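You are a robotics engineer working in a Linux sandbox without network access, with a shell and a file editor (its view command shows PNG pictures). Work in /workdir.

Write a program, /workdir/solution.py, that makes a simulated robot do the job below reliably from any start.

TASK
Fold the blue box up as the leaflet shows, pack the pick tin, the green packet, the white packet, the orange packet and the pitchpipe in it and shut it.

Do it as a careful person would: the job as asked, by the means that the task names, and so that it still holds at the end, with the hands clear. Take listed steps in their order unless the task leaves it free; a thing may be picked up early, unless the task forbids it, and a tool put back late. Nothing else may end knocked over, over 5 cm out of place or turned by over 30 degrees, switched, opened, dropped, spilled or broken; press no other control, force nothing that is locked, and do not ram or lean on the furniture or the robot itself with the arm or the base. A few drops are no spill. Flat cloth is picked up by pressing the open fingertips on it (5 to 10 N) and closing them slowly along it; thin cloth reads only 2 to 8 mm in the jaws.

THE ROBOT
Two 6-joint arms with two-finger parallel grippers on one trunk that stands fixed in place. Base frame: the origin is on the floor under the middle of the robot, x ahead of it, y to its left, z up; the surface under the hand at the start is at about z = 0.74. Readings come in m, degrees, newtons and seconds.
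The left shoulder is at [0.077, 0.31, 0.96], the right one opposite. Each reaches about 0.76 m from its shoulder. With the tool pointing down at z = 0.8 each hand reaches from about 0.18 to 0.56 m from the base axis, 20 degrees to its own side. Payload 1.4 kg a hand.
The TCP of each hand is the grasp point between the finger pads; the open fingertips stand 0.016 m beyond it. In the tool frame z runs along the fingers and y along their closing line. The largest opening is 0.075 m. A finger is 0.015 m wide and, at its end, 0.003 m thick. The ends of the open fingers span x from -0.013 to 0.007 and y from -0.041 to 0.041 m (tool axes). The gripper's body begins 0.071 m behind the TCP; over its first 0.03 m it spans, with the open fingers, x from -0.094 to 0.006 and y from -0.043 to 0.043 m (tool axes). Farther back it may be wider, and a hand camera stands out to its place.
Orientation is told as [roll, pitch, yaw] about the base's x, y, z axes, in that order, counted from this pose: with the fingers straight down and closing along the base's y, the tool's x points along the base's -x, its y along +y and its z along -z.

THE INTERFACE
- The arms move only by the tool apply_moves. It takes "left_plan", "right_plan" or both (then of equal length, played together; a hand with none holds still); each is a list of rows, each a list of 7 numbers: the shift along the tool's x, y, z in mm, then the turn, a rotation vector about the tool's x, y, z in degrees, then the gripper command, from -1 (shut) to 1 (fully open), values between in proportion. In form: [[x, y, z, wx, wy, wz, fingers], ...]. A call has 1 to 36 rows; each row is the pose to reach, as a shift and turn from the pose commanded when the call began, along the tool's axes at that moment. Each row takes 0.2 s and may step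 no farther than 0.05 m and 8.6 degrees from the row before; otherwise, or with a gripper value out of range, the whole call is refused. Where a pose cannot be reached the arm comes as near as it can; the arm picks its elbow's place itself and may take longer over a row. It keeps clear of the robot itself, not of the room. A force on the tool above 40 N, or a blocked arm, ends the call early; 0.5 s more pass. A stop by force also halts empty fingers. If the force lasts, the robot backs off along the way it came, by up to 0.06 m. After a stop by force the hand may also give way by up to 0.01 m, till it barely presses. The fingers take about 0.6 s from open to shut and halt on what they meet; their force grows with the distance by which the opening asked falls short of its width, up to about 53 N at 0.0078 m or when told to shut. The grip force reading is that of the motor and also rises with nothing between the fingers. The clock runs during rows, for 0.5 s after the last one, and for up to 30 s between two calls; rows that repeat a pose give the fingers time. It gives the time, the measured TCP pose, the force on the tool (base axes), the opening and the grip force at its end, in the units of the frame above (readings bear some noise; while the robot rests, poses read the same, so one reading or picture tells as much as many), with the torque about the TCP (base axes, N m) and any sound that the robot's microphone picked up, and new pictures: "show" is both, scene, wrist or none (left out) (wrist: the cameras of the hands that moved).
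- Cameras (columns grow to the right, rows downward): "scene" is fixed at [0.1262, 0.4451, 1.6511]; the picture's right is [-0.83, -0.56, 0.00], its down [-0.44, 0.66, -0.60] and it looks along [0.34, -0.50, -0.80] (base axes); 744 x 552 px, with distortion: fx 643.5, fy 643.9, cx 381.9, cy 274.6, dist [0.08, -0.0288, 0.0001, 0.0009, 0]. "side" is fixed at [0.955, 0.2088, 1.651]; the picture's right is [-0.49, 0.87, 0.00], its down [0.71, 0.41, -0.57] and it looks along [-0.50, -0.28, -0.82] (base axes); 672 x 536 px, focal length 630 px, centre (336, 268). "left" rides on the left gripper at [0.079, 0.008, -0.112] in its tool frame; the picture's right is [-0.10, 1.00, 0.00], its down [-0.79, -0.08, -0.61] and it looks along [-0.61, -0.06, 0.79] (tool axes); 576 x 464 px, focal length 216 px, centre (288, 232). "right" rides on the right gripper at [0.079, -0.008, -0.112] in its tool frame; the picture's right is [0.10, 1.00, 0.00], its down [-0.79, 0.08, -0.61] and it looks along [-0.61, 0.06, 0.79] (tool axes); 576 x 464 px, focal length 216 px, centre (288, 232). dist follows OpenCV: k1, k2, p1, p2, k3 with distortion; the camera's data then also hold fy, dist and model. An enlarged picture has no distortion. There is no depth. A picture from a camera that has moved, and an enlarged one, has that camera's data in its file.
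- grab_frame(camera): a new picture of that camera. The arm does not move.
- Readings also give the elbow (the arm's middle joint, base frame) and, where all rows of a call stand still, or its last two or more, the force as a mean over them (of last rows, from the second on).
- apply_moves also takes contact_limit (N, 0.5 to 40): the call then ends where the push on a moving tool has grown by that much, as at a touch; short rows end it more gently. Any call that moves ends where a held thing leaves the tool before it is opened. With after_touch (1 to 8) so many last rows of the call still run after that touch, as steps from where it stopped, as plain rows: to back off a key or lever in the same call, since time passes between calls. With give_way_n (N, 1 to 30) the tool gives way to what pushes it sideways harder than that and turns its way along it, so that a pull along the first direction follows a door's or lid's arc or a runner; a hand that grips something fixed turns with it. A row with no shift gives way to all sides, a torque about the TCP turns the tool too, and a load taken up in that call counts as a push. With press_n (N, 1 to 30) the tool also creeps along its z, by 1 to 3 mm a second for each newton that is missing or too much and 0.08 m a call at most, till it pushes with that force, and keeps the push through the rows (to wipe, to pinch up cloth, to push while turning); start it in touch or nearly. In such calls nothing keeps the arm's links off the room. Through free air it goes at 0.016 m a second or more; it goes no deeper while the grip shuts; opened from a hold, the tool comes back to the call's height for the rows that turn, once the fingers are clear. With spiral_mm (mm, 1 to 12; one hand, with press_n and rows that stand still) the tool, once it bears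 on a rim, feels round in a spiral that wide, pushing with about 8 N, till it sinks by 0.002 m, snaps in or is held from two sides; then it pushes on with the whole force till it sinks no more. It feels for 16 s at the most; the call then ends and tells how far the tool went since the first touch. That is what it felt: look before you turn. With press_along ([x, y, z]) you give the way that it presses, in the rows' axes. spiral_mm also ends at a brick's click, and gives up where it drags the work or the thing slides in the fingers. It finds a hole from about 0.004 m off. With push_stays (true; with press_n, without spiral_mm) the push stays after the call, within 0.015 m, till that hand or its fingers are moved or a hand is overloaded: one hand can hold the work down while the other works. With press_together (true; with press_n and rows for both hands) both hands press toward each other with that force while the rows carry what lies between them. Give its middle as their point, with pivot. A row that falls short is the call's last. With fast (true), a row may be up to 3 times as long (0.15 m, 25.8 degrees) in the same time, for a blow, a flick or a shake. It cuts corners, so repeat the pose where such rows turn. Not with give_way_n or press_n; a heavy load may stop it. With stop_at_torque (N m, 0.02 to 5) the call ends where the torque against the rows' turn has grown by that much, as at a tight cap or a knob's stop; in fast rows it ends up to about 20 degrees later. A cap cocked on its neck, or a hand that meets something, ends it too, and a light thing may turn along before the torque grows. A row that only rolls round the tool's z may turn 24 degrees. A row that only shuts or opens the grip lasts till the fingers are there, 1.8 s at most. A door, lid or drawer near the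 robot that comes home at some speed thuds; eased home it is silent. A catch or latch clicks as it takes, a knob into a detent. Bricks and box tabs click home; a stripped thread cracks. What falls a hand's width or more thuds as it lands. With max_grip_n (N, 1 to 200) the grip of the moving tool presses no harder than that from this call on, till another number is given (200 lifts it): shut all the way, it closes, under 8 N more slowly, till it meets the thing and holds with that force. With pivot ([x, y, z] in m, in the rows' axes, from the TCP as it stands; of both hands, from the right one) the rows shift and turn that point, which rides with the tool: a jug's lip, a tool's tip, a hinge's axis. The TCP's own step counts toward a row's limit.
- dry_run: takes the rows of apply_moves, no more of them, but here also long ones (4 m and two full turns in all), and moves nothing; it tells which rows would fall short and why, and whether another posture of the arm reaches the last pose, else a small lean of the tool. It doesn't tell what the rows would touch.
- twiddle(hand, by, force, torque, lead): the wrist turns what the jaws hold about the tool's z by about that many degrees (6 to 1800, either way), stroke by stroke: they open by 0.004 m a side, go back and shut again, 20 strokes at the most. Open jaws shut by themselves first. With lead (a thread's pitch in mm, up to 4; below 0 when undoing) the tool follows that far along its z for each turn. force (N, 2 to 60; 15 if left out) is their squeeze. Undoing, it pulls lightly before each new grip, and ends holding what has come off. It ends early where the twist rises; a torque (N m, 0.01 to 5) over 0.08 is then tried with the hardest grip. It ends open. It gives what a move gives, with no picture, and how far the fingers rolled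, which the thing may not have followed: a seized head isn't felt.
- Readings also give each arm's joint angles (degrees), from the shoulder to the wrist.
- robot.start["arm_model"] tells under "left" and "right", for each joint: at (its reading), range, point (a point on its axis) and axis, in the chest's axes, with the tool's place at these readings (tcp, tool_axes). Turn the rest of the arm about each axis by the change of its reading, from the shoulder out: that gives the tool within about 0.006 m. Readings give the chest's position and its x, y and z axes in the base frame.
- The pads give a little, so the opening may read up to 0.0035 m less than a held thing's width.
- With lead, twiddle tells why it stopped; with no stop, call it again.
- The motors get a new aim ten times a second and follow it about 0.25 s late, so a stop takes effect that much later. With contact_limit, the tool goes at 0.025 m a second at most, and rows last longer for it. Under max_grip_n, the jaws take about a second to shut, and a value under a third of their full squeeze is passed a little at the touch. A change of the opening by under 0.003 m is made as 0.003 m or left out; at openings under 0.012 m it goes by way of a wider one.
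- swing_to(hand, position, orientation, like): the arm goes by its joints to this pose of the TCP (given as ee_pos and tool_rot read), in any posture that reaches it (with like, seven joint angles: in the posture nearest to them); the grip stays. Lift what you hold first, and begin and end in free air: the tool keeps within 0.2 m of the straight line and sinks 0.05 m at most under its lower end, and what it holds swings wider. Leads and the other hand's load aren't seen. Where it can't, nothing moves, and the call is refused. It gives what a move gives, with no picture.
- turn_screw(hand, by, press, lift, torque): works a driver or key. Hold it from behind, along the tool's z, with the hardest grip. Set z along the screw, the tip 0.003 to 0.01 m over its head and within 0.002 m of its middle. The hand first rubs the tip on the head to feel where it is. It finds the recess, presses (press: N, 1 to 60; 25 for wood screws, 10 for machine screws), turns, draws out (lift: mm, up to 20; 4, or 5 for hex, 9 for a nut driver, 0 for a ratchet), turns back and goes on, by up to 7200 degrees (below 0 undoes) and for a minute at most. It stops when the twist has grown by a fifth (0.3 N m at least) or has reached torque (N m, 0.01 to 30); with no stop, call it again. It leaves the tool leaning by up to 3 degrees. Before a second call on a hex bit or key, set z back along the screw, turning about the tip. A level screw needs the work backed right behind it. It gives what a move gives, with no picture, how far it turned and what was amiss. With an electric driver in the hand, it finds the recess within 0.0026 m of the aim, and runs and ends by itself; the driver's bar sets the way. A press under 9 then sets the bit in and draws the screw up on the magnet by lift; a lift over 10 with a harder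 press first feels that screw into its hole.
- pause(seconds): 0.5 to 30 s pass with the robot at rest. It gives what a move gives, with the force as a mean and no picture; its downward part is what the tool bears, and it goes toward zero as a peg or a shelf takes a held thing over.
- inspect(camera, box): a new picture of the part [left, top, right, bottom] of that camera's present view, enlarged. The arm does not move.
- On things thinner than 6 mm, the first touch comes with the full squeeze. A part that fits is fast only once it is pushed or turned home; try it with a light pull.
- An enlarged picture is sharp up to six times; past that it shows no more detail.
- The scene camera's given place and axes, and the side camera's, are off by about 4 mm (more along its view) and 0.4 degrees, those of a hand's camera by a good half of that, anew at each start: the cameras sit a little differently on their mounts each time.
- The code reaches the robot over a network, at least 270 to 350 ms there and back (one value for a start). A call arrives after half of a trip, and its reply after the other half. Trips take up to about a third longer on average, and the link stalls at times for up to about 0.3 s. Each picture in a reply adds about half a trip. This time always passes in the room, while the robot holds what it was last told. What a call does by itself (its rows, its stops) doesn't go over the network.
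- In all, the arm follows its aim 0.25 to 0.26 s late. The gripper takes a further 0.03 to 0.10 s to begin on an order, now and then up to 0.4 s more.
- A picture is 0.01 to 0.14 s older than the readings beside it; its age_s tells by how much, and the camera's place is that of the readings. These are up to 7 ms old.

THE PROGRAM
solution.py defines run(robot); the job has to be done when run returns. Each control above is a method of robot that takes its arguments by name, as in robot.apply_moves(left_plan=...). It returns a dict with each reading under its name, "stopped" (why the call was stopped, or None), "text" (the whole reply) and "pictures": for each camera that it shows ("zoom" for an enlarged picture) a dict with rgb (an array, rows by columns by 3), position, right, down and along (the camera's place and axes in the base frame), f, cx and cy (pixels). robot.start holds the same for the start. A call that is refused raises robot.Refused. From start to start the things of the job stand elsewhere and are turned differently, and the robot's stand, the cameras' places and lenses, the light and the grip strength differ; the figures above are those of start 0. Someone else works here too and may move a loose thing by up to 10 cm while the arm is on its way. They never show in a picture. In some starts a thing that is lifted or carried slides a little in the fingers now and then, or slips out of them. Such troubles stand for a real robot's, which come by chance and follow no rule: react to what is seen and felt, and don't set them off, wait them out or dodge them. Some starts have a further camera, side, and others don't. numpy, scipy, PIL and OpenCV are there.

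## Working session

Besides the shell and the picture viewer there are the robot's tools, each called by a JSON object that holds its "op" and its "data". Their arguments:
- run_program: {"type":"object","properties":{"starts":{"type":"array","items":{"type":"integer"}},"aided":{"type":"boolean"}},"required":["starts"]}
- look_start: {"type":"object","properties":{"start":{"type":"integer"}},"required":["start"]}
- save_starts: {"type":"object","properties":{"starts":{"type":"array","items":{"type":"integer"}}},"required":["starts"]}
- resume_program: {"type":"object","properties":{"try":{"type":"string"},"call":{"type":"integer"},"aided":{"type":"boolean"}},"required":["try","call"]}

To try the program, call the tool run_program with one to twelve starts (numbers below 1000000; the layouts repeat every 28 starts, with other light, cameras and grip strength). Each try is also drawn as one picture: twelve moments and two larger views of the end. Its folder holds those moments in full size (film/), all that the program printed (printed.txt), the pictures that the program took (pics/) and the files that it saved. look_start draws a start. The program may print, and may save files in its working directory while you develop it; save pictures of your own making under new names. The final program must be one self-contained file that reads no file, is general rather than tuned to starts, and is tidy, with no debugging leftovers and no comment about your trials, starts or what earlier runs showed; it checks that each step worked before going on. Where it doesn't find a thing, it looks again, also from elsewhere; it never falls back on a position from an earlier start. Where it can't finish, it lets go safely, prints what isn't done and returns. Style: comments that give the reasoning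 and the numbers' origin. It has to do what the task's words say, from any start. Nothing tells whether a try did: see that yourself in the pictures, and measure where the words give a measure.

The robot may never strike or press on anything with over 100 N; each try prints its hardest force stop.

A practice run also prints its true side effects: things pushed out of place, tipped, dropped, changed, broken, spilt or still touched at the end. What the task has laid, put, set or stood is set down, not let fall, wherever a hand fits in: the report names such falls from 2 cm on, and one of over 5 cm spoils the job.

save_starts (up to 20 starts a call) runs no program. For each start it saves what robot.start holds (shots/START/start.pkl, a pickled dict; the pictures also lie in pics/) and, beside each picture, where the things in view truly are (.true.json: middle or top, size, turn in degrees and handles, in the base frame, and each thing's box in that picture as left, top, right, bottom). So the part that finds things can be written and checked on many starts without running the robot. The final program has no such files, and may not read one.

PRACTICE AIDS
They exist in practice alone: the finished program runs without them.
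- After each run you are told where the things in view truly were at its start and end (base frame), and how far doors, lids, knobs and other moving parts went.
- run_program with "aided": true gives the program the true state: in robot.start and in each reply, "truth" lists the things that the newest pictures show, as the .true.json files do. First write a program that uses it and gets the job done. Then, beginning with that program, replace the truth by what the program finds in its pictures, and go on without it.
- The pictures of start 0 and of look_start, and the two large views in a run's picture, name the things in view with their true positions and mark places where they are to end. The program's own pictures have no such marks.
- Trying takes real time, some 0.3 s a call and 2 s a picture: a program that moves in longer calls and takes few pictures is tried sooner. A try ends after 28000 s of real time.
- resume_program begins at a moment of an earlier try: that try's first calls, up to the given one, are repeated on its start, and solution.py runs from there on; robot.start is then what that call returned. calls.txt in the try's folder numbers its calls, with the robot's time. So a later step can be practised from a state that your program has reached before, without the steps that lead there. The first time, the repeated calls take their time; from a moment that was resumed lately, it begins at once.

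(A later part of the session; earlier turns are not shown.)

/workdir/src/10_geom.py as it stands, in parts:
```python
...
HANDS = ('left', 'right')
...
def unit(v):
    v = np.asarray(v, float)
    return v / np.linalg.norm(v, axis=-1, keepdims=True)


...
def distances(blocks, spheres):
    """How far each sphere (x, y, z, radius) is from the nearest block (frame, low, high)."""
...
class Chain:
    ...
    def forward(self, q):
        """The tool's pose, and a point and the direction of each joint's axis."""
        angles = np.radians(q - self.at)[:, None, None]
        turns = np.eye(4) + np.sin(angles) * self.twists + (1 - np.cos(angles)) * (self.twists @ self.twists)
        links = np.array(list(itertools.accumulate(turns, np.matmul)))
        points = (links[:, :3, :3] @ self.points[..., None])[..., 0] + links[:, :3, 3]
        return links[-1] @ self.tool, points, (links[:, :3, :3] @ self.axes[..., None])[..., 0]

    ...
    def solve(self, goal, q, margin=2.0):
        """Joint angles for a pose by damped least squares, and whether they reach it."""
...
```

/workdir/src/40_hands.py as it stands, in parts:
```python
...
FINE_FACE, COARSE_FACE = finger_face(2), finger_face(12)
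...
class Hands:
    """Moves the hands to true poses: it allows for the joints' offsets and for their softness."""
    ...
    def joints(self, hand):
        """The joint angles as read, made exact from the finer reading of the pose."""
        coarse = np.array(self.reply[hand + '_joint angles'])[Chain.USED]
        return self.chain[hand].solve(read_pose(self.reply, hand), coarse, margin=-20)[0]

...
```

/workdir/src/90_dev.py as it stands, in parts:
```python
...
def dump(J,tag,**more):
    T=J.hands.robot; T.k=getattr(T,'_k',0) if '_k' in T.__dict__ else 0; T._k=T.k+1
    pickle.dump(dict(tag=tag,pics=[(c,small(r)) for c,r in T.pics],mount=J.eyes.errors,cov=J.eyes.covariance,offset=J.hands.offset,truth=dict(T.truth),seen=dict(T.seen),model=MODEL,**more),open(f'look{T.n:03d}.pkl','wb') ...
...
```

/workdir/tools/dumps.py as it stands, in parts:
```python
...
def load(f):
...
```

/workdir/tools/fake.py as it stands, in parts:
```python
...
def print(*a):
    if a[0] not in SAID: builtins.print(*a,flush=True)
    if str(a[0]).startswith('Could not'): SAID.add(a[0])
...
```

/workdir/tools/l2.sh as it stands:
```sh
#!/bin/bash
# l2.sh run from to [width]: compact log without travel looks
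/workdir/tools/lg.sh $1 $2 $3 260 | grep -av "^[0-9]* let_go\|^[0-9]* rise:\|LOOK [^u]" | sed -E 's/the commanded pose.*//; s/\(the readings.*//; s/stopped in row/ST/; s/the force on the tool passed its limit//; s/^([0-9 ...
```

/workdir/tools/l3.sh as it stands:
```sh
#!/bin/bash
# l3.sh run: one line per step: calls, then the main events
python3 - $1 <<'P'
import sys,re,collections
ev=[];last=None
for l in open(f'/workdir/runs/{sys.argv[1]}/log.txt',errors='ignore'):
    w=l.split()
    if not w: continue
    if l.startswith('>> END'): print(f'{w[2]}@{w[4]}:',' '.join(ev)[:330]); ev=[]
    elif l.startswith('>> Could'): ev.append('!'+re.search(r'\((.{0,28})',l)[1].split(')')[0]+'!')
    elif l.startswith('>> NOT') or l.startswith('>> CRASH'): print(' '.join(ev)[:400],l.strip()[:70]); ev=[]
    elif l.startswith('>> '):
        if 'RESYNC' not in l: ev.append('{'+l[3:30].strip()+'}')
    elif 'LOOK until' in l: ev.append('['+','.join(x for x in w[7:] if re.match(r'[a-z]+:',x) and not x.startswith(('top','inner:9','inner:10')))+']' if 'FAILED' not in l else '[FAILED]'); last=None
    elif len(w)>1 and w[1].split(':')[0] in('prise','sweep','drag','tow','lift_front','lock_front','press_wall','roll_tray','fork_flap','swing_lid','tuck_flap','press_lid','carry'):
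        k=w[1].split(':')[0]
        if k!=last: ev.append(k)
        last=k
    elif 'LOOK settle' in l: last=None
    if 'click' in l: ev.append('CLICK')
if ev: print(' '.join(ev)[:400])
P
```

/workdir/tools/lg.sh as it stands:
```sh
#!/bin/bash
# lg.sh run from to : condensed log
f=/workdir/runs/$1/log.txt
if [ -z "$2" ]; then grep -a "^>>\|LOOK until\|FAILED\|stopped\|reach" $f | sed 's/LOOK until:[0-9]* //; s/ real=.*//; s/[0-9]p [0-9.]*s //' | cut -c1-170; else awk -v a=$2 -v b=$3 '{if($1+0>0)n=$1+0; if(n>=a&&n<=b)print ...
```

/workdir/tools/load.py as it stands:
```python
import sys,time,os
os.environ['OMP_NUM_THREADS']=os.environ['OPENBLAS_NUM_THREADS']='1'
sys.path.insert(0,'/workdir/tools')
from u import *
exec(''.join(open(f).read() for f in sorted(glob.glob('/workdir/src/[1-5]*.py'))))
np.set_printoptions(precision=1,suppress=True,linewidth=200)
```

```bash
cd /workdir; cat > /tmp/an4.py <<'P'
import os; os.environ['OMP_NUM_THREADS']='1'
import pickle,numpy as np,sys
from scipy.optimize import least_squares
np.set_printoptions(suppress=True,linewidth=200,precision=0)
S=pickle.load(open('/tmp/S.pkl','rb'))
def U(v): return v/np.linalg.norm(v)
def frames(f):
    t,p,a=f; F=[(t[:3,3]*1000,t[:3,:3])]
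    z=t[:3,2]; u=p[4]-p[5]; u=U(u-z*(u@z)); F.append((p[4]*1000,np.c_[u,np.cross(z,u),z]))      # link 5
    v=p[4]-p[3]; v=U(v-u*(v@u)); F.append((p[3]*1000,np.c_[u,np.cross(v,u),v]))                     # link 4
    w=U(p[2]-p[3]); n=U(np.cross([0,0,1],p[2]-p[0]))*0+a[3]*np.sign(a[3]@np.cross([0,0,1],p[3]-p[0])); n=U(n-w*(n@w)); F.append((p[3]*1000,np.c_[np.cross(n,w),n,w]))
    return np.array([o for o,_ in F]),np.array([r for _,r in F])
P=[s for s in S if s['kind']=='pair']
rows=[]
for s in P:
    r=s['r']
    if r is None: rows+=[(frames(s['A'][k]),frames(s['b']),1) for k in (25,33)]
    elif r<=0: rows.append((frames(s['A'][0]),frames(s['b']),-1))
    else: rows.append((frames(s['A'][r]),frames(s['b']),0))
LO=np.array([r[0][0] for r in rows]);LR=np.array([r[0][1] for r in rows]);RO=np.array([r[1][0] for r in rows]);RR=np.array([r[1][1] for r in rows]);K=np.array([r[2] for r in rows])
def model(link,X):
    l=LO[:,link]+np.einsum('nkij,kj->nki',LR[:,link],X[:,:3]); r=RO[:,link]+np.einsum('nkij,kj->nki',RR[:,link],X[:,:3])
    d=l[:,:,None]-r[:,None]; n=np.linalg.norm(d,axis=3); g=n-X[:,3][:,None]-X[:,3][None]
    return g,d/n[...,None]
def fit(link,X,it=60):
    N=len(K); k=len(link); X0=X.copy()
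    for T in np.geomspace(8,.5,it):
        g,u=model(link,X); m=g.min((1,2)); w=np.exp(-(g-m[:,None,None])/T); w/=w.sum((1,2),keepdims=True)
        J=np.zeros((N,k,4)); J[:,:,3]=-w.sum(2)-w.sum(1)
        J[:,:,:3]=np.einsum('nkij,nki->nkj',LR[:,link],(u*w[...,None]).sum(2))-np.einsum('nkij,nki->nkj',RR[:,link],(u*w[...,None]).sum(1))
        e=m+1*(K==0); act=(K==0)|((K==1)&(m<0))|((K==-1)&(m>0)); W=act/(1+(e/(2*T+2))**2)
        J=J.reshape(N,-1); X=X-np.linalg.solve((J.T*W)@J+.3*np.eye(4*k),J.T@(W*e)).reshape(k,4).clip(-5,5)
    m=model(link,X)[0].min((1,2)); e=(m+1*(K==0))*((K==0)|((K==1)&(m<0))|((K==-1)&(m>0)))
    return X,np.log1p((e/3)**2).sum(),e
rng=np.random.default_rng(int(sys.argv[1]))
link=np.array([0,0,0,0,1,2,3,3,3,3]); X=np.array([(0,0,-20,20),(-44,0,-90,50),(-44,0,-140,45),(79,0,-112,25),(0,0,0,45),(0,0,0,45),(0,0,60,45),(0,0,120,45),(0,0,180,45),(0,0,250,50)],float)
X,c,e=fit(link,X)
import time; t0=time.time()
while time.time()-t0<150:
    l2,X2=link.copy(),X.copy(); op=rng.random()
    if op<.3 and len(link)>6: i=rng.integers(len(link)); l2=np.delete(l2,i); X2=np.delete(X2,i,0)
    elif op<.7: i=rng.integers(len(link)); n=X2[i]+np.r_[rng.normal(0,25,3),-15]; l2=np.r_[l2,l2[i]]; X2=np.vstack([X2,n])
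    else: i=rng.integers(len(link)); X2[i]+=rng.normal(0,15,4)
    X2,c2,e2=fit(l2,X2,30)
    if c2+5*len(l2)<c+5*len(link): link,X,c,e=l2,X2,c2,e2
o=np.lexsort((X[:,2],link)); print(np.c_[link,X][o]); print(c,np.percentile(np.abs(e[K==0]),[50,75,90,100]),np.sort(e)[[0,1,2,3,-4,-3,-2,-1]])
pickle.dump((link,X),open(f'/tmp/fit{sys.argv[1]}.pkl','wb'))
P
python3 /tmp/an4.py 1 > /tmp/o1 & python3 /tmp/an4.py 2 > /tmp/o2; wait; cat /tmp/o1 /tmp/o2
```

```text
[[   0.   78.  -13. -109.   13.]
 [   0.  -52.   -3.  -97.   17.]
 [   0. -103.  -40.  -26.    9.]
 [   0.  -61.  -69.  -12.   11.]
 [   0.   -7.   74.   26.   18.]
 [   1.  119.  -54.  -33.    6.]
 [   1.   80.  -63.   38.    2.]
 [   1.  125.  -43.   38.   -2.]
 [   1.   80.  -19.   41.   10.]
 [   1.   43.   26.   49.   10.]
 [   1.   37.  -60.   77.    2.]
 [   2.  141.   -7.  -22.    2.]
 [   2.  141.  -24.   27.   11.]
 [   3.  -54.   73. -167.    8.]
 [   3.   32.  -21. -135.    3.]
 [   3.   20.   11. -135.    4.]
 [   3.   -1.  -45. -123.    9.]
 [   3.  -27.   -5. -120.    7.]
 [   3.  -79.    8. -110.    8.]
 [   3.  -50.  -33. -104.    8.]
 [   3.  -34.  -20.  -88.   11.]
 [   3.   24.    2.  -74.   13.]
 [   3.   73.   40.  -30.   12.]
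 [   3.   35.   -4.   23.   23.]
 [   3.  118.  -65.  277.  126.]]
33.401210368626124 [ 1.  1.  2. 11.] [-11.  -7.  -6.  -5.   4.   4.   6.   6.]
[[   0.   93.   -6. -120.   11.]
 [   0.  -70.  -53.  -88.   13.]
 [   0. -148.   13.  -85.  -11.]
 [   0.  -90.    9.  -84.    7.]
 [   0.  -93.   58.  -70.    6.]
 [   0. -122.  -33.  -69.   -8.]
 [   0. -100.  -84.  -66.   -5.]
 [   0.  -14.  -78.  -48.    4.]
 [   0. -107.  -55.  -27.  -15.]
 [   0.    6.   57.   -4.   18.]
 [   1.   38.    5.   15.   23.]
 [   2.   83.  -36.  -17.    1.]
 [   2.  140.  -40.   10.  -29.]
 [   2.   64.    3.   46.   31.]
 [   2.   85.   21.   67.   11.]
 [   2.    2.    2.   69.   33.]
 [   2.   76.  -10.   78.   19.]
 [   2.   61.   29.  102.    3.]
 [   3.   -5.   -0.    3.   49.]
 [   3.   13.   -4.  125.   29.]
 [   3.   18.   40.  250.   40.]]
32.19816844093274 [1. 1. 3. 8.] [-11.  -8.  -7.  -4.   3.   5.   6.   7.]
```

```bash
cd /workdir; cat > /tmp/an5.py <<'P'
exec(open('/tmp/an4.py').read().split('rng=')[0])
# hypothesis checks with few spheres
def show(link,X):
    X,c,e=fit(np.array(link),np.array(X,float),80); print(np.c_[link,X]); print(round(c),np.percentile(np.abs(e[K==0]),[50,75,90,100]),np.sort(e)[[0,1,2,3,-4,-3,-2,-1]]); 
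show([0,0,0,0,1,2,3,3,3,3],[(0,0,-20,20),(-44,0,-90,50),(-44,0,-140,45),(79,0,-112,25),(0,0,0,45),(0,0,0,45),(0,0,60,45),(0,0,120,45),(0,0,180,45),(0,0,250,50)])
show([0,0,0,0,0,1,2,3,3,3,3],[(0,0,-20,10),(-44,30,-90,35),(-44,-30,-90,35),(-44,0,-140,45),(79,0,-112,25),(0,0,0,45),(0,0,0,45),(0,0,60,45),(0,0,120,45),(0,0,180,45),(0,0,250,50)])
show([0,0,0,0,0,0,1,2,3,3,3,3],[(0,0,-20,10),(0,0,-60,30),(-44,0,-50,30),(-44,0,-90,35),(-44,0,-140,45),(79,0,-112,25),(0,0,0,45),(0,0,0,45),(0,0,60,45),(0,0,120,45),(0,0,180,45),(0,0,250,50)])
P
python3 /tmp/an5.py 1
```

```text
[[   0.   12.   73.   37.   17.]
 [   0.  -57.   -4.  -90.   42.]
 [   0.  -36.   -2. -191.   34.]
 [   0.   77.    3. -117.   13.]
 [   1.   32.   -2.    5.   32.]
 [   2.   10.   -2.   12.   47.]
 [   3.   29.  -14.   63.   56.]
 [   3.   17.   -8.  123.   31.]
 [   3.   22.    2.  178.   24.]
 [   3.   18.    3.  267.   77.]]
280 [ 4. 12. 25. 50.] [-34. -33. -31. -28.  37.  43.  45.  50.]
[[   0.   16.   51.   24.   17.]
 [   0.  -88.   53.  -56.   14.]
 [   0.  -87.  -54.  -59.   12.]
 [   0.  -46.    1. -143.   33.]
 [   0.  100.   -4. -131.    8.]
 [   1.   27.   -2.   -1.   35.]
 [   2.    7.    1.   17.   49.]
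 [   3.    1.   -0.   17.   49.]
 [   3.   20.   -6.  106.   35.]
 [   3.   24.    2.  176.   24.]
 [   3.   23.    4.  271.   80.]]
163 [ 3.  6. 12. 53.] [-18. -11.  -9.  -9.  26.  27.  43.  53.]
[[   0.   -9.  -50.    8.   15.]
 [   0.  -44.   65.  -47.   13.]
 [   0.  -93.  -53.  -59.    8.]
 [   0.  -95.   40.  -58.   10.]
 [   0.  -45.   -2. -143.   33.]
 [   0.   97.    8. -116.    3.]
 [   1.   26.   -2.    1.   35.]
 [   2.    5.    3.   19.   50.]
 [   3.   23.   -2.   62.   49.]
 [   3.   14.   -7.  121.   33.]
 [   3.   21.   -0.  179.   26.]
 [   3.   18.    5.  273.   80.]]
153 [ 2.  5. 10. 38.] [-17. -15. -10. -10.  17.  19.  20.  38.]
```

```bash
cd /workdir; for s in 0 1 2 3 7 9 12 13; do echo "== $s"; grep -a "out of reach" runs/081_start$s/log.txt | grep -av "^>>" | sed -E 's/out of reach.*as the arm can//' | cut -c1-190 | head -7; done; sed -n 1,3p runs/081_start1/calls.txt | cut -c1-300
```

```text
== 0
== 1
244 roll_front:1671 l(5,86,1)w2F(-2,3,17) r(-56,-45,40)w41F(-4,-1,1) box(-3,-0,1)0/0 front:84 right hand : row 10 (row 10: the arm would meet the ot
262 lock_front:1718 l(4,85,1)w2F(3,-2,15) r(-61,-46,15)w27F(-6,-1,4) box(-3,0,1)-1/0 inner:87 top:70 rs:88 right hand : row 6 (row 6: the arm would meet the othe
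== 2
256 lift_front:1712 l(6,86,3)w2F(-1,1,16) r(-60,-43,25)w30F(-1,-1,5) box(-0,-3,1)-0/0 rfe:90 top:97 inner:48 front:88 rs:90 lfe:90 right hand : row 26 (row 26: the arm would meet the ot
259 rise:983 l(9,85,45)w18F(-1,1,-1) r(-73,-45,72)w46F(0,0,-1) box(-5,-5,2)-1/0 ls:86 inner:28 rfe:87 top:65 front:63 rs:85 right hand : row 4 (row 4: the arm would meet the othe
== 3
207 roll_front:1671 l(3,87,2)w2F(2,-1,19) r(-57,-46,35)w36F(-4,-2,2) box(-2,-1,1)-0/0 inner:70 top:57 front:86 right hand : row 11 (row 11: the arm would meet the ot
210 rise:983 l(4,91,13)w18F(7,-4,-2) r(-55,-46,58)w52F(0,1,-3) box(6,-2,1)1/0 inner:62 top:51 front:52 right hand : row 2 (row 2: the arm would meet the othe
== 7
== 9
== 12
328 lock_front:1718 l(7,86,2)w2F(0,0,16) r(-61,-45,21)w20F(1,0,5) box(30,-0,1)1/0 inner:64 right hand : row 2 (row 2: the arm would meet the othe
360 roll_front:1671 l(4,86,2)w2F(2,-1,16) r(-66,-46,33)w48F(-5,-3,3) box(27,1,2)1/0 inner:99 top:19 front:66 rs:88 right hand : row 11 (row 11: the arm would meet the ot
378 roll_front:1671 l(5,87,2)w2F(0,0,16) r(-61,-46,37)w47F(-4,-2,2) box(27,2,2)1/0 inner:107 top:9 front:73 rs:86 right hand : row 11 (row 11: the arm would meet the ot
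395 roll_front:1671 l(4,87,2)w2F(-3,2,15) r(-56,-46,37)w46F(-5,-2,1) box(28,1,4)2/2 ls:91 rfe:90 inner:112 top:2 front:77 rs:86 right hand : row 11 (row 11: the arm would meet the ot
422 roll_front:1671 l(5,86,2)w2F(2,-1,18) r(-61,-45,36)w48F(-4,-3,3) box(27,2,2)2/0 inner:103 top:8 front:74 right hand : row 11 (row 11: the arm would meet the ot
438 roll_front:1671 l(5,85,2)w2F(-2,2,16) r(-57,-45,34)w47F(-6,-3,3) box(28,1,4)2/2 inner:107 top:4 front:77 right hand : row 11 (row 11: the arm would meet the ot
441 rise:983 l(7,88,5)w18F(1,1,2) r(-51,-47,45)w63F(-1,1,-3) box(33,-1,6)4/3 front:67 left hand : row 1 (row 1: the arm would meet the other
== 13
229 turn_ear:1627 l(-36,30,-0)w0F(1,4,24) r(-92,-58,18)w0F(3,1,-3) box(2,5,1)-0/0 rfe:89 right hand : row 9 (row 9: the arm would meet the robo
341 roll_tray:1742 box(0,5,1)-1/0 back:10 left hand : row 8 (row 8: the arm would meet the other
344 rise:983 box(0,5,1)-1/0 left hand : row 2 (row 2: the arm would meet the other
350 roll_tray:1742 l(46,62,89)w75F(0,1,-2) box(0,4,1)-1/0 left hand : row 1 (row 1: the arm would meet the other
468 carry:1324 l(-23,1,38)w25F(2,-3,4) box(0,5,1)-1/0 left hand : row 4 (row 4: the arm would meet the robot
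471 rise:983 l(-22,-1,100)w41F(1,1,-2) box(0,5,1)-1/0 left hand : row 5 (row 5: the arm would meet the other
474 rise:983 l(-24,2,101)w57F(-1,1,-1) box(0,5,1)-1/0 left hand : row 1 (row 1: the arm would meet the other
1 2.8 s apply_moves
2 5.0 s apply_moves
3 5.4 s grab_frame
```

```bash
cd /workdir; for s in 0 1 2 3 7 9 12 13; do echo "== $s"; tools/l3.sh 081_start$s | cut -c1-260; done
```

```text
== 0
survey@30: {NOSIDE}
lay_out@98: drag drag drag drag drag []
raise_sides@177: prise [ls:20(19)] sweep [ls:84(85),lfe:-15(-16),lbe:-17(-16)] prise [rs:-1(0)] prise [rs:-1(0)] prise [rs:-1(0)] prise [rs:19(20)] sweep [rs:84(84),rfe:-14(-15),rbe:-16(-15)]
{refound 39 orang:(17,-37)23} !something has been moved! {refound 36 orang:(1,-5)-1} [] {refound 36 orang:(17,-37)17} !something has been moved! {refound 36 orang:(1,-5)-1} [] {refound 37 orang:(19,-37)41} !something has been moved! {refound 37 orang:(1,-5)-1}
== 1
survey@25: 
lay_out@89: carry drag drag drag []
raise_sides@143: prise [ls:20(19)] sweep [ls:83(84),lfe:-12(-12),lbe:-12(-12)] prise [rs:16(16)] sweep [rs:83(84),rfe:-11(-12),rbe:-13(-12)]
turn_ears@207: [ls:78(78),lfe:93(93)] [ls:84(84),lbe:93(92)] [rs:80(80),rfe:89(89)] [rs:84(84),rbe:93(91)]
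lift_front lock_front [front:52(52),inner:65(64),ls:83(84),rs:84(84)] !out of reach! [front:51(52),inner:60(62),ls:85(85),rs:84(84)] lock_front !out of reach! [front:52(52),inner:63(64),ls:85(84),rs:84(88)] lock_front [front:50(52),inner:62(65),ls:84(84),rs:85
== 2
survey@24: {NOSIDE}
lay_out@132: carry drag drag drag drag drag []
raise_sides@186: prise [ls:21(20)] sweep [ls:84(85),lfe:-18(-19),lbe:-20(-19)] tow prise [rs:18(19)] sweep [rs:84(84),rfe:-14(-14),rbe:-15(-14)]
turn_ears@242: [ls:79(79),lfe:91(91)] [ls:85(86),lbe:91(91)] [rs:80(81),rfe:87(87)] [rs:84(85),rbe:93(92)]
lift_front !out of reach! >> NOT DONE build_front: out of reach
== 3
survey@30: {NOSIDE}
lay_out@72: carry drag drag []
raise_sides@118: prise [ls:19(18)] sweep [ls:86(86),lfe:-24(-25),lbe:-1(-25)] prise [lbe:-1(-25),rs:16(16)] sweep [lbe:-1(-25),rs:83(84),rfe:-15(-13),rbe:-15(-13)]
turn_ears@174: [ls:80(80),lfe:89(89),lbe:-1(-25)] [ls:87(87),lbe:94(93)] [rs:80(80),rfe:89(90)] [rs:85(85),rbe:93(92)]
lift_front lock_front [front:52(52),inner:63(64),ls:86(87),rs:85(85)] !out of reach! >> NOT DONE build_front: out of reach
== 7
survey@34: 
lay_out@113: carry drag drag []
raise_sides@167: prise [ls:20(18)] sweep [ls:83(84),lfe:-12(-13),lbe:-13(-13)] prise [rs:18(19)] sweep [rs:84(84),rfe:-14(-14),rbe:-15(-14)]
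turn_ears@231: [ls:80(79),lfe:90(90)] [ls:84(85),lbe:93(93)] [rs:80(81),rfe:88(89)] [rs:85(85),rbe:91(90)]
build_front@325: lift_front lock_front [front:52(52),inner:65(64),ls:84(85),rs:85(85)] lock_front [front:52(52),inner:65(65),ls:84(85),rs:86(86)] tow lock_front [front:89(89),ls:91(90),rs:88(88)] press_wall CLICK [front:89(89)]
crease_back@338: roll_tray [floor:0(0),back:37(37)]
fold_flap@355: fork_flap [back:9(8),flap:52(52)]
fold_wings@384: sweep [lfe:82(89),lw:95(95)] sweep [lfe:80(89),rw:91(92)]
carry [] carry [] carry [lfe:83(89)] carry [] carry [] carry [] carry [] carry [] !no hand can get at the rest! [] !no hand can get at the rest! [] !no hand can get at the rest! [] !no hand can get at the rest! [] !no hand can get at the rest! [] !no hand can 
== 9
survey@30: {NOSIDE}
lay_out@84: carry drag drag drag []
raise_sides@141: prise [ls:19(18)] sweep [ls:84(84),lfe:-15(-15),lbe:-15(-15)] prise [rs:3(4)] prise [rs:20(20)] sweep [rs:83(84),rfe:-12(-12),rbe:-13(-12)]
turn_ears@197: [ls:79(79),lfe:91(91)] [ls:85(85),lbe:93(93)] [rs:79(80),rfe:90(90)] [rs:84(84),rbe:92(91)]
tow lift_front lock_front [front:52(52),inner:64(64),ls:85(85),rs:84(84)] lock_front [front:51(52),inner:62(65),ls:84(84),rs:85(85)] lock_front [front:52(52),inner:64(65),ls:84(84),rs:85(85)] lock_front [front:51(52),inner:65(66),ls:85(85),lfe:82(88),rs:84(84)
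== 12
survey@34: 
lay_out@174: carry drag drag drag drag drag []
raise_sides@251: prise [ls:1(0)] prise [ls:19(18)] sweep [ls:85(85),lfe:-19(-19),lbe:-20(-19)] tow prise [rs:19(19)] sweep [rs:83(84),rfe:-12(-12),rbe:-13(-12)]
turn_ears@315: [ls:80(80),lfe:89(90)] [ls:85(86),lbe:93(93)] [rs:80(81),rfe:89(90)] [rs:84(84),rbe:92(91)]
lift_front lock_front !out of reach! [front:47(48),inner:43(33),ls:85(85),rs:83(84)] tow !out of reach! [front:49(50),inner:47(54),ls:84(86),rs:83(84)] !out of reach! [front:48(50),inner:48(61),ls:85(87),rs:84(84)] !out of reach! [front:48(50),inner:52(65),ls:
== 13
survey@24: {NOSIDE}
lay_out@105: carry drag drag drag drag drag []
raise_sides@192: prise [ls:1(0)] prise [ls:1(0)] prise [ls:18(17)] sweep [ls:84(84),lfe:-14(-14),lbe:-14(-14)] tow prise [rs:2(3)] prise [rs:16(18)] sweep [rs:83(84),rfe:-13(-13),rbe:-14(-13)]
turn_ears@251: [ls:78(78),lfe:92(92)] [ls:84(85),lbe:91(91)] !out of reach! [rs:79(80),rfe:89(89)] [rs:84(84),rbe:93(91)]
build_front@314: tow lift_front lock_front [front:53(52),inner:64(65),ls:85(86),rs:85(86)] lock_front [front:89(90),inner:22(102),ls:89(90),rs:88(88)] press_wall CLICK [front:88(90),inner:23(95)]
crease_back@325: roll_tray [floor:0(0),back:32(33)]
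fold_flap@384: fork_flap [back:10(33),flap:29(29)] roll_tray !out of reach! !out of reach! [] roll_tray !out of reach! [] roll_tray [floor:0(0),back:36(36)] fork_flap [back:11(36),flap:54(54)]
fold_wings@408: sweep [lw:97(97)] sweep [rw:89(90)]
carry [] carry [] carry [] carry !out of reach! >> NOT DONE pack: out of reach
```

```bash
cd /workdir; tools/l2.sh 081_start1 208 240 190; echo; tools/l2.sh 081_start13 268 314 190
```

```text
208:1660 l(7,94,69)w34F(5,-6,-1) r(-176,-45,100)w0F(-1,0,3) box(-3,-1,2)-0/0 
213:1662 l(6,91,15)w34F(0,0,3) box(-3,-1,2)-0/0 
214:1663 l(6,86,4)w2F(5,-2,6) r(-176,-45,100)w0F(0,-1,1) box(-4,1,1)-0/0 ls:89 
215:1706 l(8,86,9)w2F(-5,5,2) r(-186,-44,5)w0F(1,0,2) box(-2,-1,7)-0/4 back:4 
216:1707 r(-173,-46,5)w0F(2,2,-3) box(-1,-1,6)1/4 
217:1708 l(6,85,2)w2F(3,-2,15) r(-171,-47,7)w0F(-1,-1,-1) box(-0,-1,2)1/1 inner:2 top:3 front:6 back:0 
218:1709 l(6,85,2)w2F(1,0,15) r(-126,-47,74)w0F(-2,1,-2) box(-0,-1,2)1/0 inner:8 top:9 front:47 
219:1712 l(6,85,2)w2F(1,0,15) r(-59,-46,22)w30F(-1,-1,6) box(-0,-1,1)1/0 inner:55 top:89 front:88 rs:89 lfe:90 
220:1718 l(6,85,2)w2F(1,0,17) r(-59,-45,11)w29F(-1,-1,3) box(-0,-1,1)1/0 inner:64 top:93 
221:1720 l(8,84,4)w2F(-1,2,4) r(-60,-44,10)w25F(4,1,1) box(-0,-1,1)1/0 inner:81 top:81 ST 3 (right hand): the held thing left the tool; 
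222:1720 l(7,85,1)w2F(2,-2,18) r(-61,-45,9)w22F(-1,1,8) box(-0,-1,1)1/0 top:82 
223:1720 l(8,84,4)w2F(-4,2,4) r(-63,-45,9)w12F(0,2,2) box(1,-1,1)1/0 rfe:91 inner:109 front:90 top:69 ST 3 (right hand): the held thing left the tool; 
224:1720 l(7,85,2)w2F(4,-1,16) r(-63,-43,8)w20F(2,0,1) box(1,-1,1)1/0 inner:95 front:89 top:75 
225:1720 l(7,85,2)w2F(4,-2,16) r(-64,-43,9)w15F(2,0,0) box(1,-1,1)1/0 inner:104 front:90 top:69 lfe:91 
226:1722 l(7,85,2)w2F(2,0,15) r(-66,-45,10)w9F(2,2,-4) box(1,-1,2)1/0 inner:111 
227:1723 r(-67,-45,7)w9F(-1,-1,21) box(1,-1,1)1/0 
228:1724 l(7,85,2)w2F(2,-1,16) r(-67,-45,3)w20F(3,1,13) box(1,-1,1)1/0 inner:105 lfe:90 
229:1725 r(-69,-54,78)w40F(2,2,-2) box(1,-1,1)1/0 
230:1674 l(6,88,69)w30F(1,1,-2) r(-68,-54,78)w40F(1,1,-2) box(-0,-4,1)1/0 ls:84 rfe:88 inner:64 top:50 front:52 rs:84 
234 L 848/782 e(-4,-0)-0.8 s(-14,-10)1 front:52(52) inner:65(64) ls:83(84) rs:84(84)
235:1660 l(4,97,65)w34F(7,-5,-1) box(-4,-0,1)-1/0 
236:1660 r(-176,-43,100)w0F(2,2,0) box(-4,-0,1)-1/0 

268:1708 l(7,86,2)w2F(3,0,14) r(-171,-46,7)w0F(-1,0,-2) box(4,4,2)0/0 ls:89 front:3 
269:1709 l(7,86,2)w2F(2,0,15) r(-135,-49,71)w0F(-6,0,2) box(5,5,1)0/0 inner:14 top:16 front:32 
270:1712 l(7,87,2)w2F(1,-1,15) r(-58,-45,22)w30F(-1,0,4) box(4,5,1)0/0 inner:47 top:96 front:88 rs:90 lfe:90 
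271:1718 l(7,87,2)w2F(1,0,17) r(-57,-45,9)w28F(-2,-1,4) box(3,5,1)0/0 inner:61 
272:1720 l(7,87,2)w2F(1,1,16) r(-58,-45,9)w25F(2,1,4) box(3,5,1)0/0 inner:72 front:90 top:88 
273:1720 l(8,86,5)w2F(1,0,4) r(-60,-44,9)w19F(-1,0,1) box(4,5,1)0/0 rfe:91 inner:93 top:75 rs:88 lfe:92 ST 3 (right hand): the held thing left the tool; 
274:1720 l(6,87,2)w2F(4,-1,18) r(-61,-45,8)w19F(-3,-1,3) box(4,5,1)0/0 inner:91 top:77 lfe:90 
275:1720 l(8,86,4)w2F(0,0,3) r(-61,-45,9)w15F(-1,0,-1) box(4,5,1)0/0 inner:103 top:70 ST 2 (right hand): the held thing left the tool; 
276:1720 l(7,87,1)w2F(-3,2,18) r(-63,-44,10)w15F(-1,0,-2) box(4,5,2)0/0 
277:1722 l(7,87,1)w2F(-2,2,18) r(-65,-45,11)w9F(2,1,-1) box(4,5,2)0/1 inner:111 
278:1723 r(-67,-44,8)w9F(0,-1,21) box(3,5,1)0/0 
279:1724 l(7,87,1)w2F(-1,1,18) r(-68,-45,3)w20F(-1,-1,10) box(3,5,1)0/0 rfe:90 inner:107 
280:1725 r(-70,-55,78)w40F(1,0,-2) box(3,5,1)0/0 
281:1674 l(7,87,72)w30F(-2,1,2) r(-70,-55,78)w40F(0,1,-1) box(3,1,2)0/0 inner:105 
284 L 652/613 e(0,5)-1.1 s(1,-4)1 front:53(52) inner:64(65) ls:85(86) rs:85(86)
285:1660 l(4,95,61)w34F(-2,1,-2) box(0,5,2)-1/0 
286:1660 r(-176,-44,99)w0F(2,1,-1) box(0,5,2)-1/0 
290:1662 l(4,92,11)w34F(0,-1,2) box(-0,4,2)-1/0 
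291:1663 l(4,87,3)w2F(-2,4,10) r(-177,-45,99)w0F(2,1,1) box(-0,5,1)-1/0 ls:90 
292:1670 l(3,88,2)w2F(2,-3,19) r(-82,-47,44)w66F(-1,0,2) box(-0,5,1)-1/0 
293:1671 l(3,88,2)w2F(2,0,20) r(-58,-47,30)w35F(-3,-1,2) box(-0,5,1)-1/0 inner:74 top:60 front:86 
294:1718 l(3,88,2)w2F(1,-1,19) r(-62,-45,8)w28F(-3,1,2) box(-0,5,1)-1/0 rfe:89 inner:87 front:88 top:73 rs:88 
295:1720 l(3,88,2)w2F(1,0,19) r(-63,-45,7)w25F(3,1,0) box(-0,5,1)-1/0 top:75 
296:1720 l(3,88,2)w2F(0,0,20) r(-65,-44,7)w19F(3,1,-3) box(-0,5,2)-1/0 inner:96 front:90 top:74 
297:1720 l(5,86,5)w2F(-1,0,5) r(-66,-44,8)w15F(0,0,-1) box(-0,5,3)-1/1 inner:104 top:70 ST 3 (right hand): the held thing left the tool; 
298:1720 l(3,87,2)w2F(4,-2,19) r(-67,-44,9)w15F(-1,0,-1) box(-0,5,3)-1/1 
299:1722 l(3,87,2)w2F(4,-1,19) r(-68,-45,11)w10F(2,1,-1) box(-0,5,4)-1/2 inner:108 top:72 
300:1723 r(-70,-45,5)w9F(-1,1,16) box(-0,5,1)-1/0 
301:1724 l(4,87,2)w2F(2,-1,18) r(-72,-46,3)w20F(0,0,9) box(-0,5,1)-1/0 inner:102 top:77 
302:1725 r(-71,-54,78)w40F(1,1,-2) box(-0,5,1)-1/0 
303:1674 l(4,89,69)w30F(-3,3,0) box(-0,2,1)-1/0 
306 L 764/630 e(0,5)-1.4 s(1,-6)1 front:89(90) top:12(77) inner:22(102) ls:89(90) rs:88(88)
307:1650 box(0,5,1)-1/0 
308:1650 r(-67,1,81)w0F(0,-1,2) box(0,5,1)-1/0 
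311:1652 r(-82,-4,49)w0F(-1,0,12) box(-5,5,25)-1/20 top:84 inner:95 heard: click, click
312:1653 r(-69,1,98)w0F(1,0,-2) box(-1,5,2)-1/0 
314 L 419/378 e(0,5)-1.5 s(0,-7)1 front:88(90) top:15(84) inner:23(95)
>> END build_front call 314 t=561
```

```bash
cd /workdir; cat > /tmp/an6.py <<'P'
exec(open('/tmp/an4.py').read().split('rng=')[0])
from scipy.optimize import minimize
def build(p):
    (x0,x1,y,z0,z1,r, fy,fz,fr, cx,cz,cr, nz,nr, a,b,c,r5, d,e,f,r4, g,h,rf,re, sr)=p
    X=[(x,yy,z,r) for x in np.linspace(x0,x1,4) for yy in (-y,0,y) for z in (z0,z1)]
    X+=[(-3,s*fy,fz,fr) for s in (1,-1)]+[(cx,0,cz,cr),(-44,0,nz,nr),(35,0,-130,sr)]
    link=[0]*len(X)+[1,1,2,2]+[3]*6
    X+=[(a,0,b,r5),(c,0,b,r5),(d,0,f,r4),(e,0,f,r4)]+[(g,h,z,rf) for z in (50,90,130,170,210)]+[(0,0,252,re)]
    return np.array(link),np.array(X,float)
p0=np.array([-85,-5,35,-80,-100,18, 40,0,10, 79,-112,15, -143,33, 0,0,25,38, 0,10,10,48, 15,0,32,60, 15.])
def res(p):
    m=model(*build(p))[0].min((1,2)); return np.r_[(m+1*(K==0))*((K==0)|((K==1)&(m<0))|((K==-1)&(m>0))),(p-p0)*.05]
rng=np.random.default_rng(0); best=None
for t in range(8):
    r=least_squares(res,(p0 if best is None else best.x)+rng.normal(0,7,len(p0))*(t>0),loss='cauchy',f_scale=4,diff_step=None,max_nfev=40)
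    if best is None or r.cost<best.cost: best=r
print(best.x,best.cost); e=res(best.x)[:len(K)]; print(np.percentile(np.abs(e[K==0]),[50,75,90,100]),np.sort(e)[[0,1,2,3,4,5,-6,-5,-4,-3,-2,-1]])
link,X=build(best.x); g=model(link,X)[0]
for i in np.argsort(-np.abs(e))[:14]:
    a,b=np.unravel_index(g[i].argmin(),g[i].shape); print(K[i],round(e[i]),link[a],X[a],link[b],X[b])
pickle.dump((link,X),open('/tmp/fit3.pkl','wb'))
P
python3 /tmp/an6.py 1
```

```text
[ -93.   -8.   59.  -45.  -73.    3.   56.    1.    6.   90. -119.    8. -136.   29.  -36.    2.   32.   32.    3.  -15.    7.   47.   41.   24.   14.   66.    5.] 784.514815674036
[ 2.  5.  7. 19.] [-15. -14. -13. -10. -10. -10.  13.  14.  15.  17.  19.  19.]
-1 19 1 [32.  0.  2. 32.] 3 [  0.   0. 252.  66.]
0 19 1 [32.  0.  2. 32.] 0 [  90.    0. -119.    8.]
0 17 1 [32.  0.  2. 32.] 0 [-93.   0. -73.   3.]
0 -15 0 [-93.   0. -45.   3.] 1 [32.  0.  2. 32.]
-1 15 1 [32.  0.  2. 32.] 3 [  0.   0. 252.  66.]
1 -14 1 [32.  0.  2. 32.] 3 [  0.   0. 252.  66.]
0 14 1 [32.  0.  2. 32.] 0 [  90.    0. -119.    8.]
0 -13 1 [32.  0.  2. 32.] 0 [  90.    0. -119.    8.]
0 13 0 [ -3. -56.   1.   6.] 1 [32.  0.  2. 32.]
0 10 1 [-36.   0.   2.  32.] 1 [32.  0.  2. 32.]
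0 10 1 [32.  0.  2. 32.] 0 [ -8.  59. -73.   3.]
0 -10 0 [-93. -59. -45.   3.] 1 [32.  0.  2. 32.]
0 -10 1 [-36.   0.   2.  32.] 0 [-93. -59. -45.   3.]
1 -10 1 [32.  0.  2. 32.] 1 [32.  0.  2. 32.]
```

```bash
cd /workdir; cat > /tmp/an7.py <<'P'
import pickle,re,collections,glob,numpy as np
exec(''.join(open(f).read() for f in sorted(glob.glob('src/[1-4]*.py'))))
np.set_printoptions(suppress=True,linewidth=200,precision=1)
class R: pass
R.start=pickle.load(open(f'shots/4/start.pkl','rb')); H=Hands(R)
for h in HANDS:
    t,p,a=H.chain[h].forward(H.joints(h)); print(h,(p[3:]-t[:3,3])*1000,a[4])
S=pickle.load(open('/tmp/S.pkl','rb'))
def body(h,q,w,extra):
    t,p,a=H.chain[h].forward(q); u=p[4]-p[5]; z=t[:3,2]; u=unit(u-z*(u@z))
    b=H.body(h,q,w); b[-6]=[*(p[4]-.03*u),.034]
    return np.vstack([b,[*(p[4]+extra[0]*u),extra[1]]])
for extra in ((.03,.03),(.025,.03),(.03,.025)):
    B,N=[],[]
    for s in S:
        if s['kind']!='pair' or (s['r'] is not None and s['r']<=0): continue
        i=s['r'] if s['r'] is not None else 33
        l,r=body('left',s['qa'][i],75,extra),body('right',s['qb'],75,extra); g=(cdist(l[:,:3],r[:,:3])-l[:,3:]-r[:,3]).min()*1000
        (B if s['r'] else N).append(g)
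    print(extra,np.percentile(B,[0,5,25,50,75,90,95,98,100]),np.percentile(N,[0,10,25,50]))
# beam
for x1,z1 in ((.165,.857),(.17,.86),(.158,.85)):
  G=collections.defaultdict(list)
  nf=2*len(COARSE_FACE); names=['fin']*nf+['palm']*9+['neck']*2+['stalk']*4+['cam','m5','m4','fa1','fa2','fa3','elb','m5b']
  for s in S:
    if s['kind']!='pair' and s['r']:
        g=distances([(np.eye(4),(-.2,-.5,0),(x1,.5,z1))],body(s['kind'],s['qa'][s['r']],75,(.03,.03))); G[names[g.argmin()]].append(g.min()*1000)
  print(x1,z1,{k:(len(v),np.percentile(v,[0,25,50,75,90,100]).round().tolist()) for k,v in G.items()})
P
python3 /tmp/an7.py
```

```text
left [[ 44.2  -1.  240.2]
 [ 79.1  17.8 166.3]
 [ 44.2  -0.7 130.9]] [0.9 0.5 0. ]
right [[ 43.8  -1.  240.3]
 [ 81.1  12.3 166.3]
 [ 44.   -0.7 131. ]] [-0.9 -0.3 -0. ]
(0.03, 0.03) [-29.  -18.4  -6.4   2.9   7.2  13.8  15.   20.9  31.3] [-26.6 -20.6 -16.4  -6.4]
(0.025, 0.03) [-29.  -18.4  -6.    4.4   9.7  14.9  17.7  21.7  35.2] [-26.6 -20.6 -16.4  -5.5]
(0.03, 0.025) [-29.  -17.7  -5.4   6.   12.   16.6  20.   24.2  36.3] [-26.6 -20.6 -16.4  -5.5]
0.165 0.857 {'cam': (56, [-18.0, -12.0, -9.0, -4.0, -2.0, 0.0]), 'fin': (107, [-14.0, -5.0, -4.0, -2.0, 0.0, 3.0]), 'm5': (1, [-8.0, -8.0, -8.0, -8.0, -8.0, -8.0])}
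0.17 0.86 {'cam': (55, [-23.0, -17.0, -15.0, -9.0, -7.0, -5.0]), 'fin': (108, [-19.0, -10.0, -9.0, -7.0, -3.0, 0.0]), 'm5': (1, [-13.0, -13.0, -13.0, -13.0, -13.0, -13.0])}
0.158 0.85 {'cam': (55, [-11.0, -5.0, -1.0, 3.0, 5.0, 9.0]), 'fin': (108, [-6.0, 2.0, 4.0, 6.0, 8.0, 10.0]), 'm5': (1, [2.0, 2.0, 2.0, 2.0, 2.0, 2.0])}
```

```bash
cd /workdir; cat tools/fake.py tools/fakeall.sh
```

```text
"""kinematic stand-in: runs the whole job with perfect sight; reports reach and clearance"""
exec(open('/workdir/tools/load.py').read().replace('[1-5]','[1-6]'))
OX={2:.05,3:.05,23:.05,26:.05,1:-.05,9:-.05,14:-.05,17:-.05,27:-.05}
OY={**{i:-.05 for i in(1,2,9,11,14,15,25,26)},**{i:-.1 for i in (7,8,13,27)}}
def table(i): i%=28; return on_table(.24+OX.get(i,0),-.435+OY.get(i,0)) if i!=20 else on_table(.55,-.14,44.5)
class Fake:
    class Refused(Exception): pass
    def __init__(s,i):
        s.st=pickle.load(open(f'/workdir/shots/{i}/start.pkl','rb')); s.ch={h:Chain(s.st,h) for h in HANDS}
        s.T={h:read_pose(s.st,h) for h in HANDS}; s.q={h:np.array(s.st[h+'_joint angles'])[Chain.USED] for h in HANDS}; s.w={h:75 for h in HANDS}
        s.t=0; s.job=None; s.held={}; s.start=s.reply(); s.m={}; s.calls=0
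    def reply(s):
        r=dict(s.st); r.update(stopped=None,text='click click',clock=s.t)
        for h in HANDS:
            r[h+'_ee_pos']=s.T[h][:3,3]; r[h+'_tool_rot']=Rotation.from_matrix(s.T[h][:3,:3]@TOOL_DOWN).as_euler('xyz',degrees=True)
            q=np.zeros(7); q[Chain.USED]=s.q[h]; r[h+'_joint angles']=q; r[h+'_grip_width']=max(s.w[h],s.held.get(h,0))*MM
        return r
    def note(s,k,v):
        f=sys._getframe(); names=[]
        while f: names.append(f.f_code.co_name); f=f.f_back
        names=[n for n in names if n not in('note','np2','check','apply_moves','play','go','<lambda>','until','attempt','<module>','main','hold','approach','grip','travel_alone')]
        names+=['end','end']; key=(names[1]+'*' if names[0]=='travel' and names[1]!='travel' else names[2]+'*' if names[0]=='travel' else names[0],k)
        s.m[key]=min(s.m.get(key,999),v)
    def check(s):
        J=s.job
        if J is None or J.table is None: return
        B={h:J.hands.body(h,s.q[h],s.w[h]) for h in HANDS}; A=np.vstack(list(B.values())); l,r=B.values()
        s.note('hands',(cdist(l[:,:3],r[:,:3])-l[:,3:]-r[:,3]).min()*1000)
        s.note('beam',distances([BEAM],A).min()*1000+10)
        for n,b in zip(('wall','bench','brush','leaflet'),ROOM[1:]): s.note(n,distances([(J.table,*b)],A).min()*1000)
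        s.note('table',distances([(J.table,*ROOM[0])],A[A[:,3]>0.0115]).min()*1000+5)
    def apply_moves(s,**kw):
        T0=dict(s.T); n=len(kw.get('left_plan') or kw['right_plan']); s.calls+=1
        for k in range(n):
            ch=False
            for h in HANDS:
                if h+'_plan' in kw:
                    r=kw[h+'_plan'][k]; T=T0[h]@pose(np.array(r[:3])*MM,rot_vec(r[3:6])); g=gap(T,s.T[h])
                    assert g[0]<0.05 and g[1]<8.6,g
                    s.T[h]=T; s.w[h]=(r[6]+1)*37.5; q0=s.q[h]; s.q[h],ok=s.ch[h].solve(T,s.q[h],0)
                    if not ok: s.note('joint '+h,-1)
                    if 'max_grip_n' in kw: s.held[h]={15:66,200:0}.get(kw['max_grip_n'],getattr(s,'across',0))
                    ch|=g[0]>1e-5 or g[1]>1e-3
            if ch: s.check()
        s.t+=n*.2+.9
        return s.reply()
class FakeJob(Job):
    def look(s,step_back=False): s.doubts={}; s.nlooks=getattr(s,'nlooks',0)+1
    def locate(s,thing,hand): pass
    def carry(s,thing,grip,end,height): s.hands.robot.across=min(np.ptp(grip.rim[:,1])*1000,grip.tip.width-8); s.log.append(f'^{height}'); return super().carry(thing,grip,end,height)
    def shift_thing(s,thing,spots):
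        if len(s.log)>22: raise Trouble('loop')
        a=s.places[thing]; ok=super().shift_thing(thing,spots); s.log.append(f'{thing.name[:2]}:{gap(a,s.places[thing])[0]*1000:.0f}' if ok else thing.name[:2]+':NO'); return ok
    def survey(s):
        s.hands.rise(1.04); s.hands.travel(np.eye(4), {'left': PARKED['left']}, [BEAM]); t=truth(s.i); s.log=[]
        s.table=table(s.i); b=t['blue box']; s.box=Box(on_table(*b['centre'][:2],b['yaw']+90),{})
        s.eyes.views=lambda h:[]; s.eyes.view=lambda h:None; s.eyes.feel=lambda *a:0; s.log.append(f'T{len(s.tour())}')
        s.places={th:on_table(*t[th.name]['centre'][:2],t[th.name]['yaw']) for th in THINGS}
        tips = {h: Tip((-25, k * 62, CARD + 2), (-18, k * 16)) for h, k in SIGN.items()}; f=s.over_blank(); s.reach_for_box(tips,f); s.bear(f,tips,14); s.go(frame=f, **{h: [tip.shifted(0, 0, 60)] for h, tip in tips.items()})
_np=Hands.needed_posture
def np2(s,hand,tip,frame,ease):
    if ease==12 and s.posture(hand,tip,frame) is None: s.robot.note('ease '+hand,-next((e for e in (3,6,9,12) if s.posture(hand,tip,frame,e) is not None),99))
    return _np(s,hand,tip,frame,ease)
Hands.needed_posture=np2
import builtins
def print(*a):
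    if a[0] not in SAID: builtins.print(*a,flush=True)
    if str(a[0]).startswith('Could not'): SAID.add(a[0])
SAID=set()
def main(i,lim=dict(hands=3,beam=5,wall=8,bench=8,brush=8,leaflet=8,table=8)):
    f=Fake(i); J=FakeJob(f); J.i=i; f.job=J; t0=time.time()
    for st in J.steps():
        try: st()
        except Trouble as e:
            print('  FAIL',st.__name__,e)
            break
    sys.stdout.reconfigure(line_buffering=True); print(i,OX.get(i,0),OY.get(i,0),f'{f.t:.0f}s {f.calls} calls {J.nlooks} looks cpu {time.time()-t0:.0f}',' '.join(J.log)[:150],'|',' '.join(f'{a}/{k}:{v:.0f}' for (a,k),v in f.m.items() if v<lim.get(k,-3)))
if __name__=='__main__':
    for i in eval(sys.argv[1]): main(i)
#!/bin/bash
cd /workdir; (timeout 500 python3 tools/fake.py "${1:-[0,1,2,3,4,5,6,7,8,9,10,11,13]}" > /tmp/f1.txt 2>&1 & timeout 500 python3 tools/fake.py "${2:-list(range(14,20))+list(range(21,28))}" > /tmp/f2.txt 2>&1; wait); cat /tmp/f1.txt /tmp/f2.txt | sed 's/ calls.*cpu//' | cut -c1-230
```

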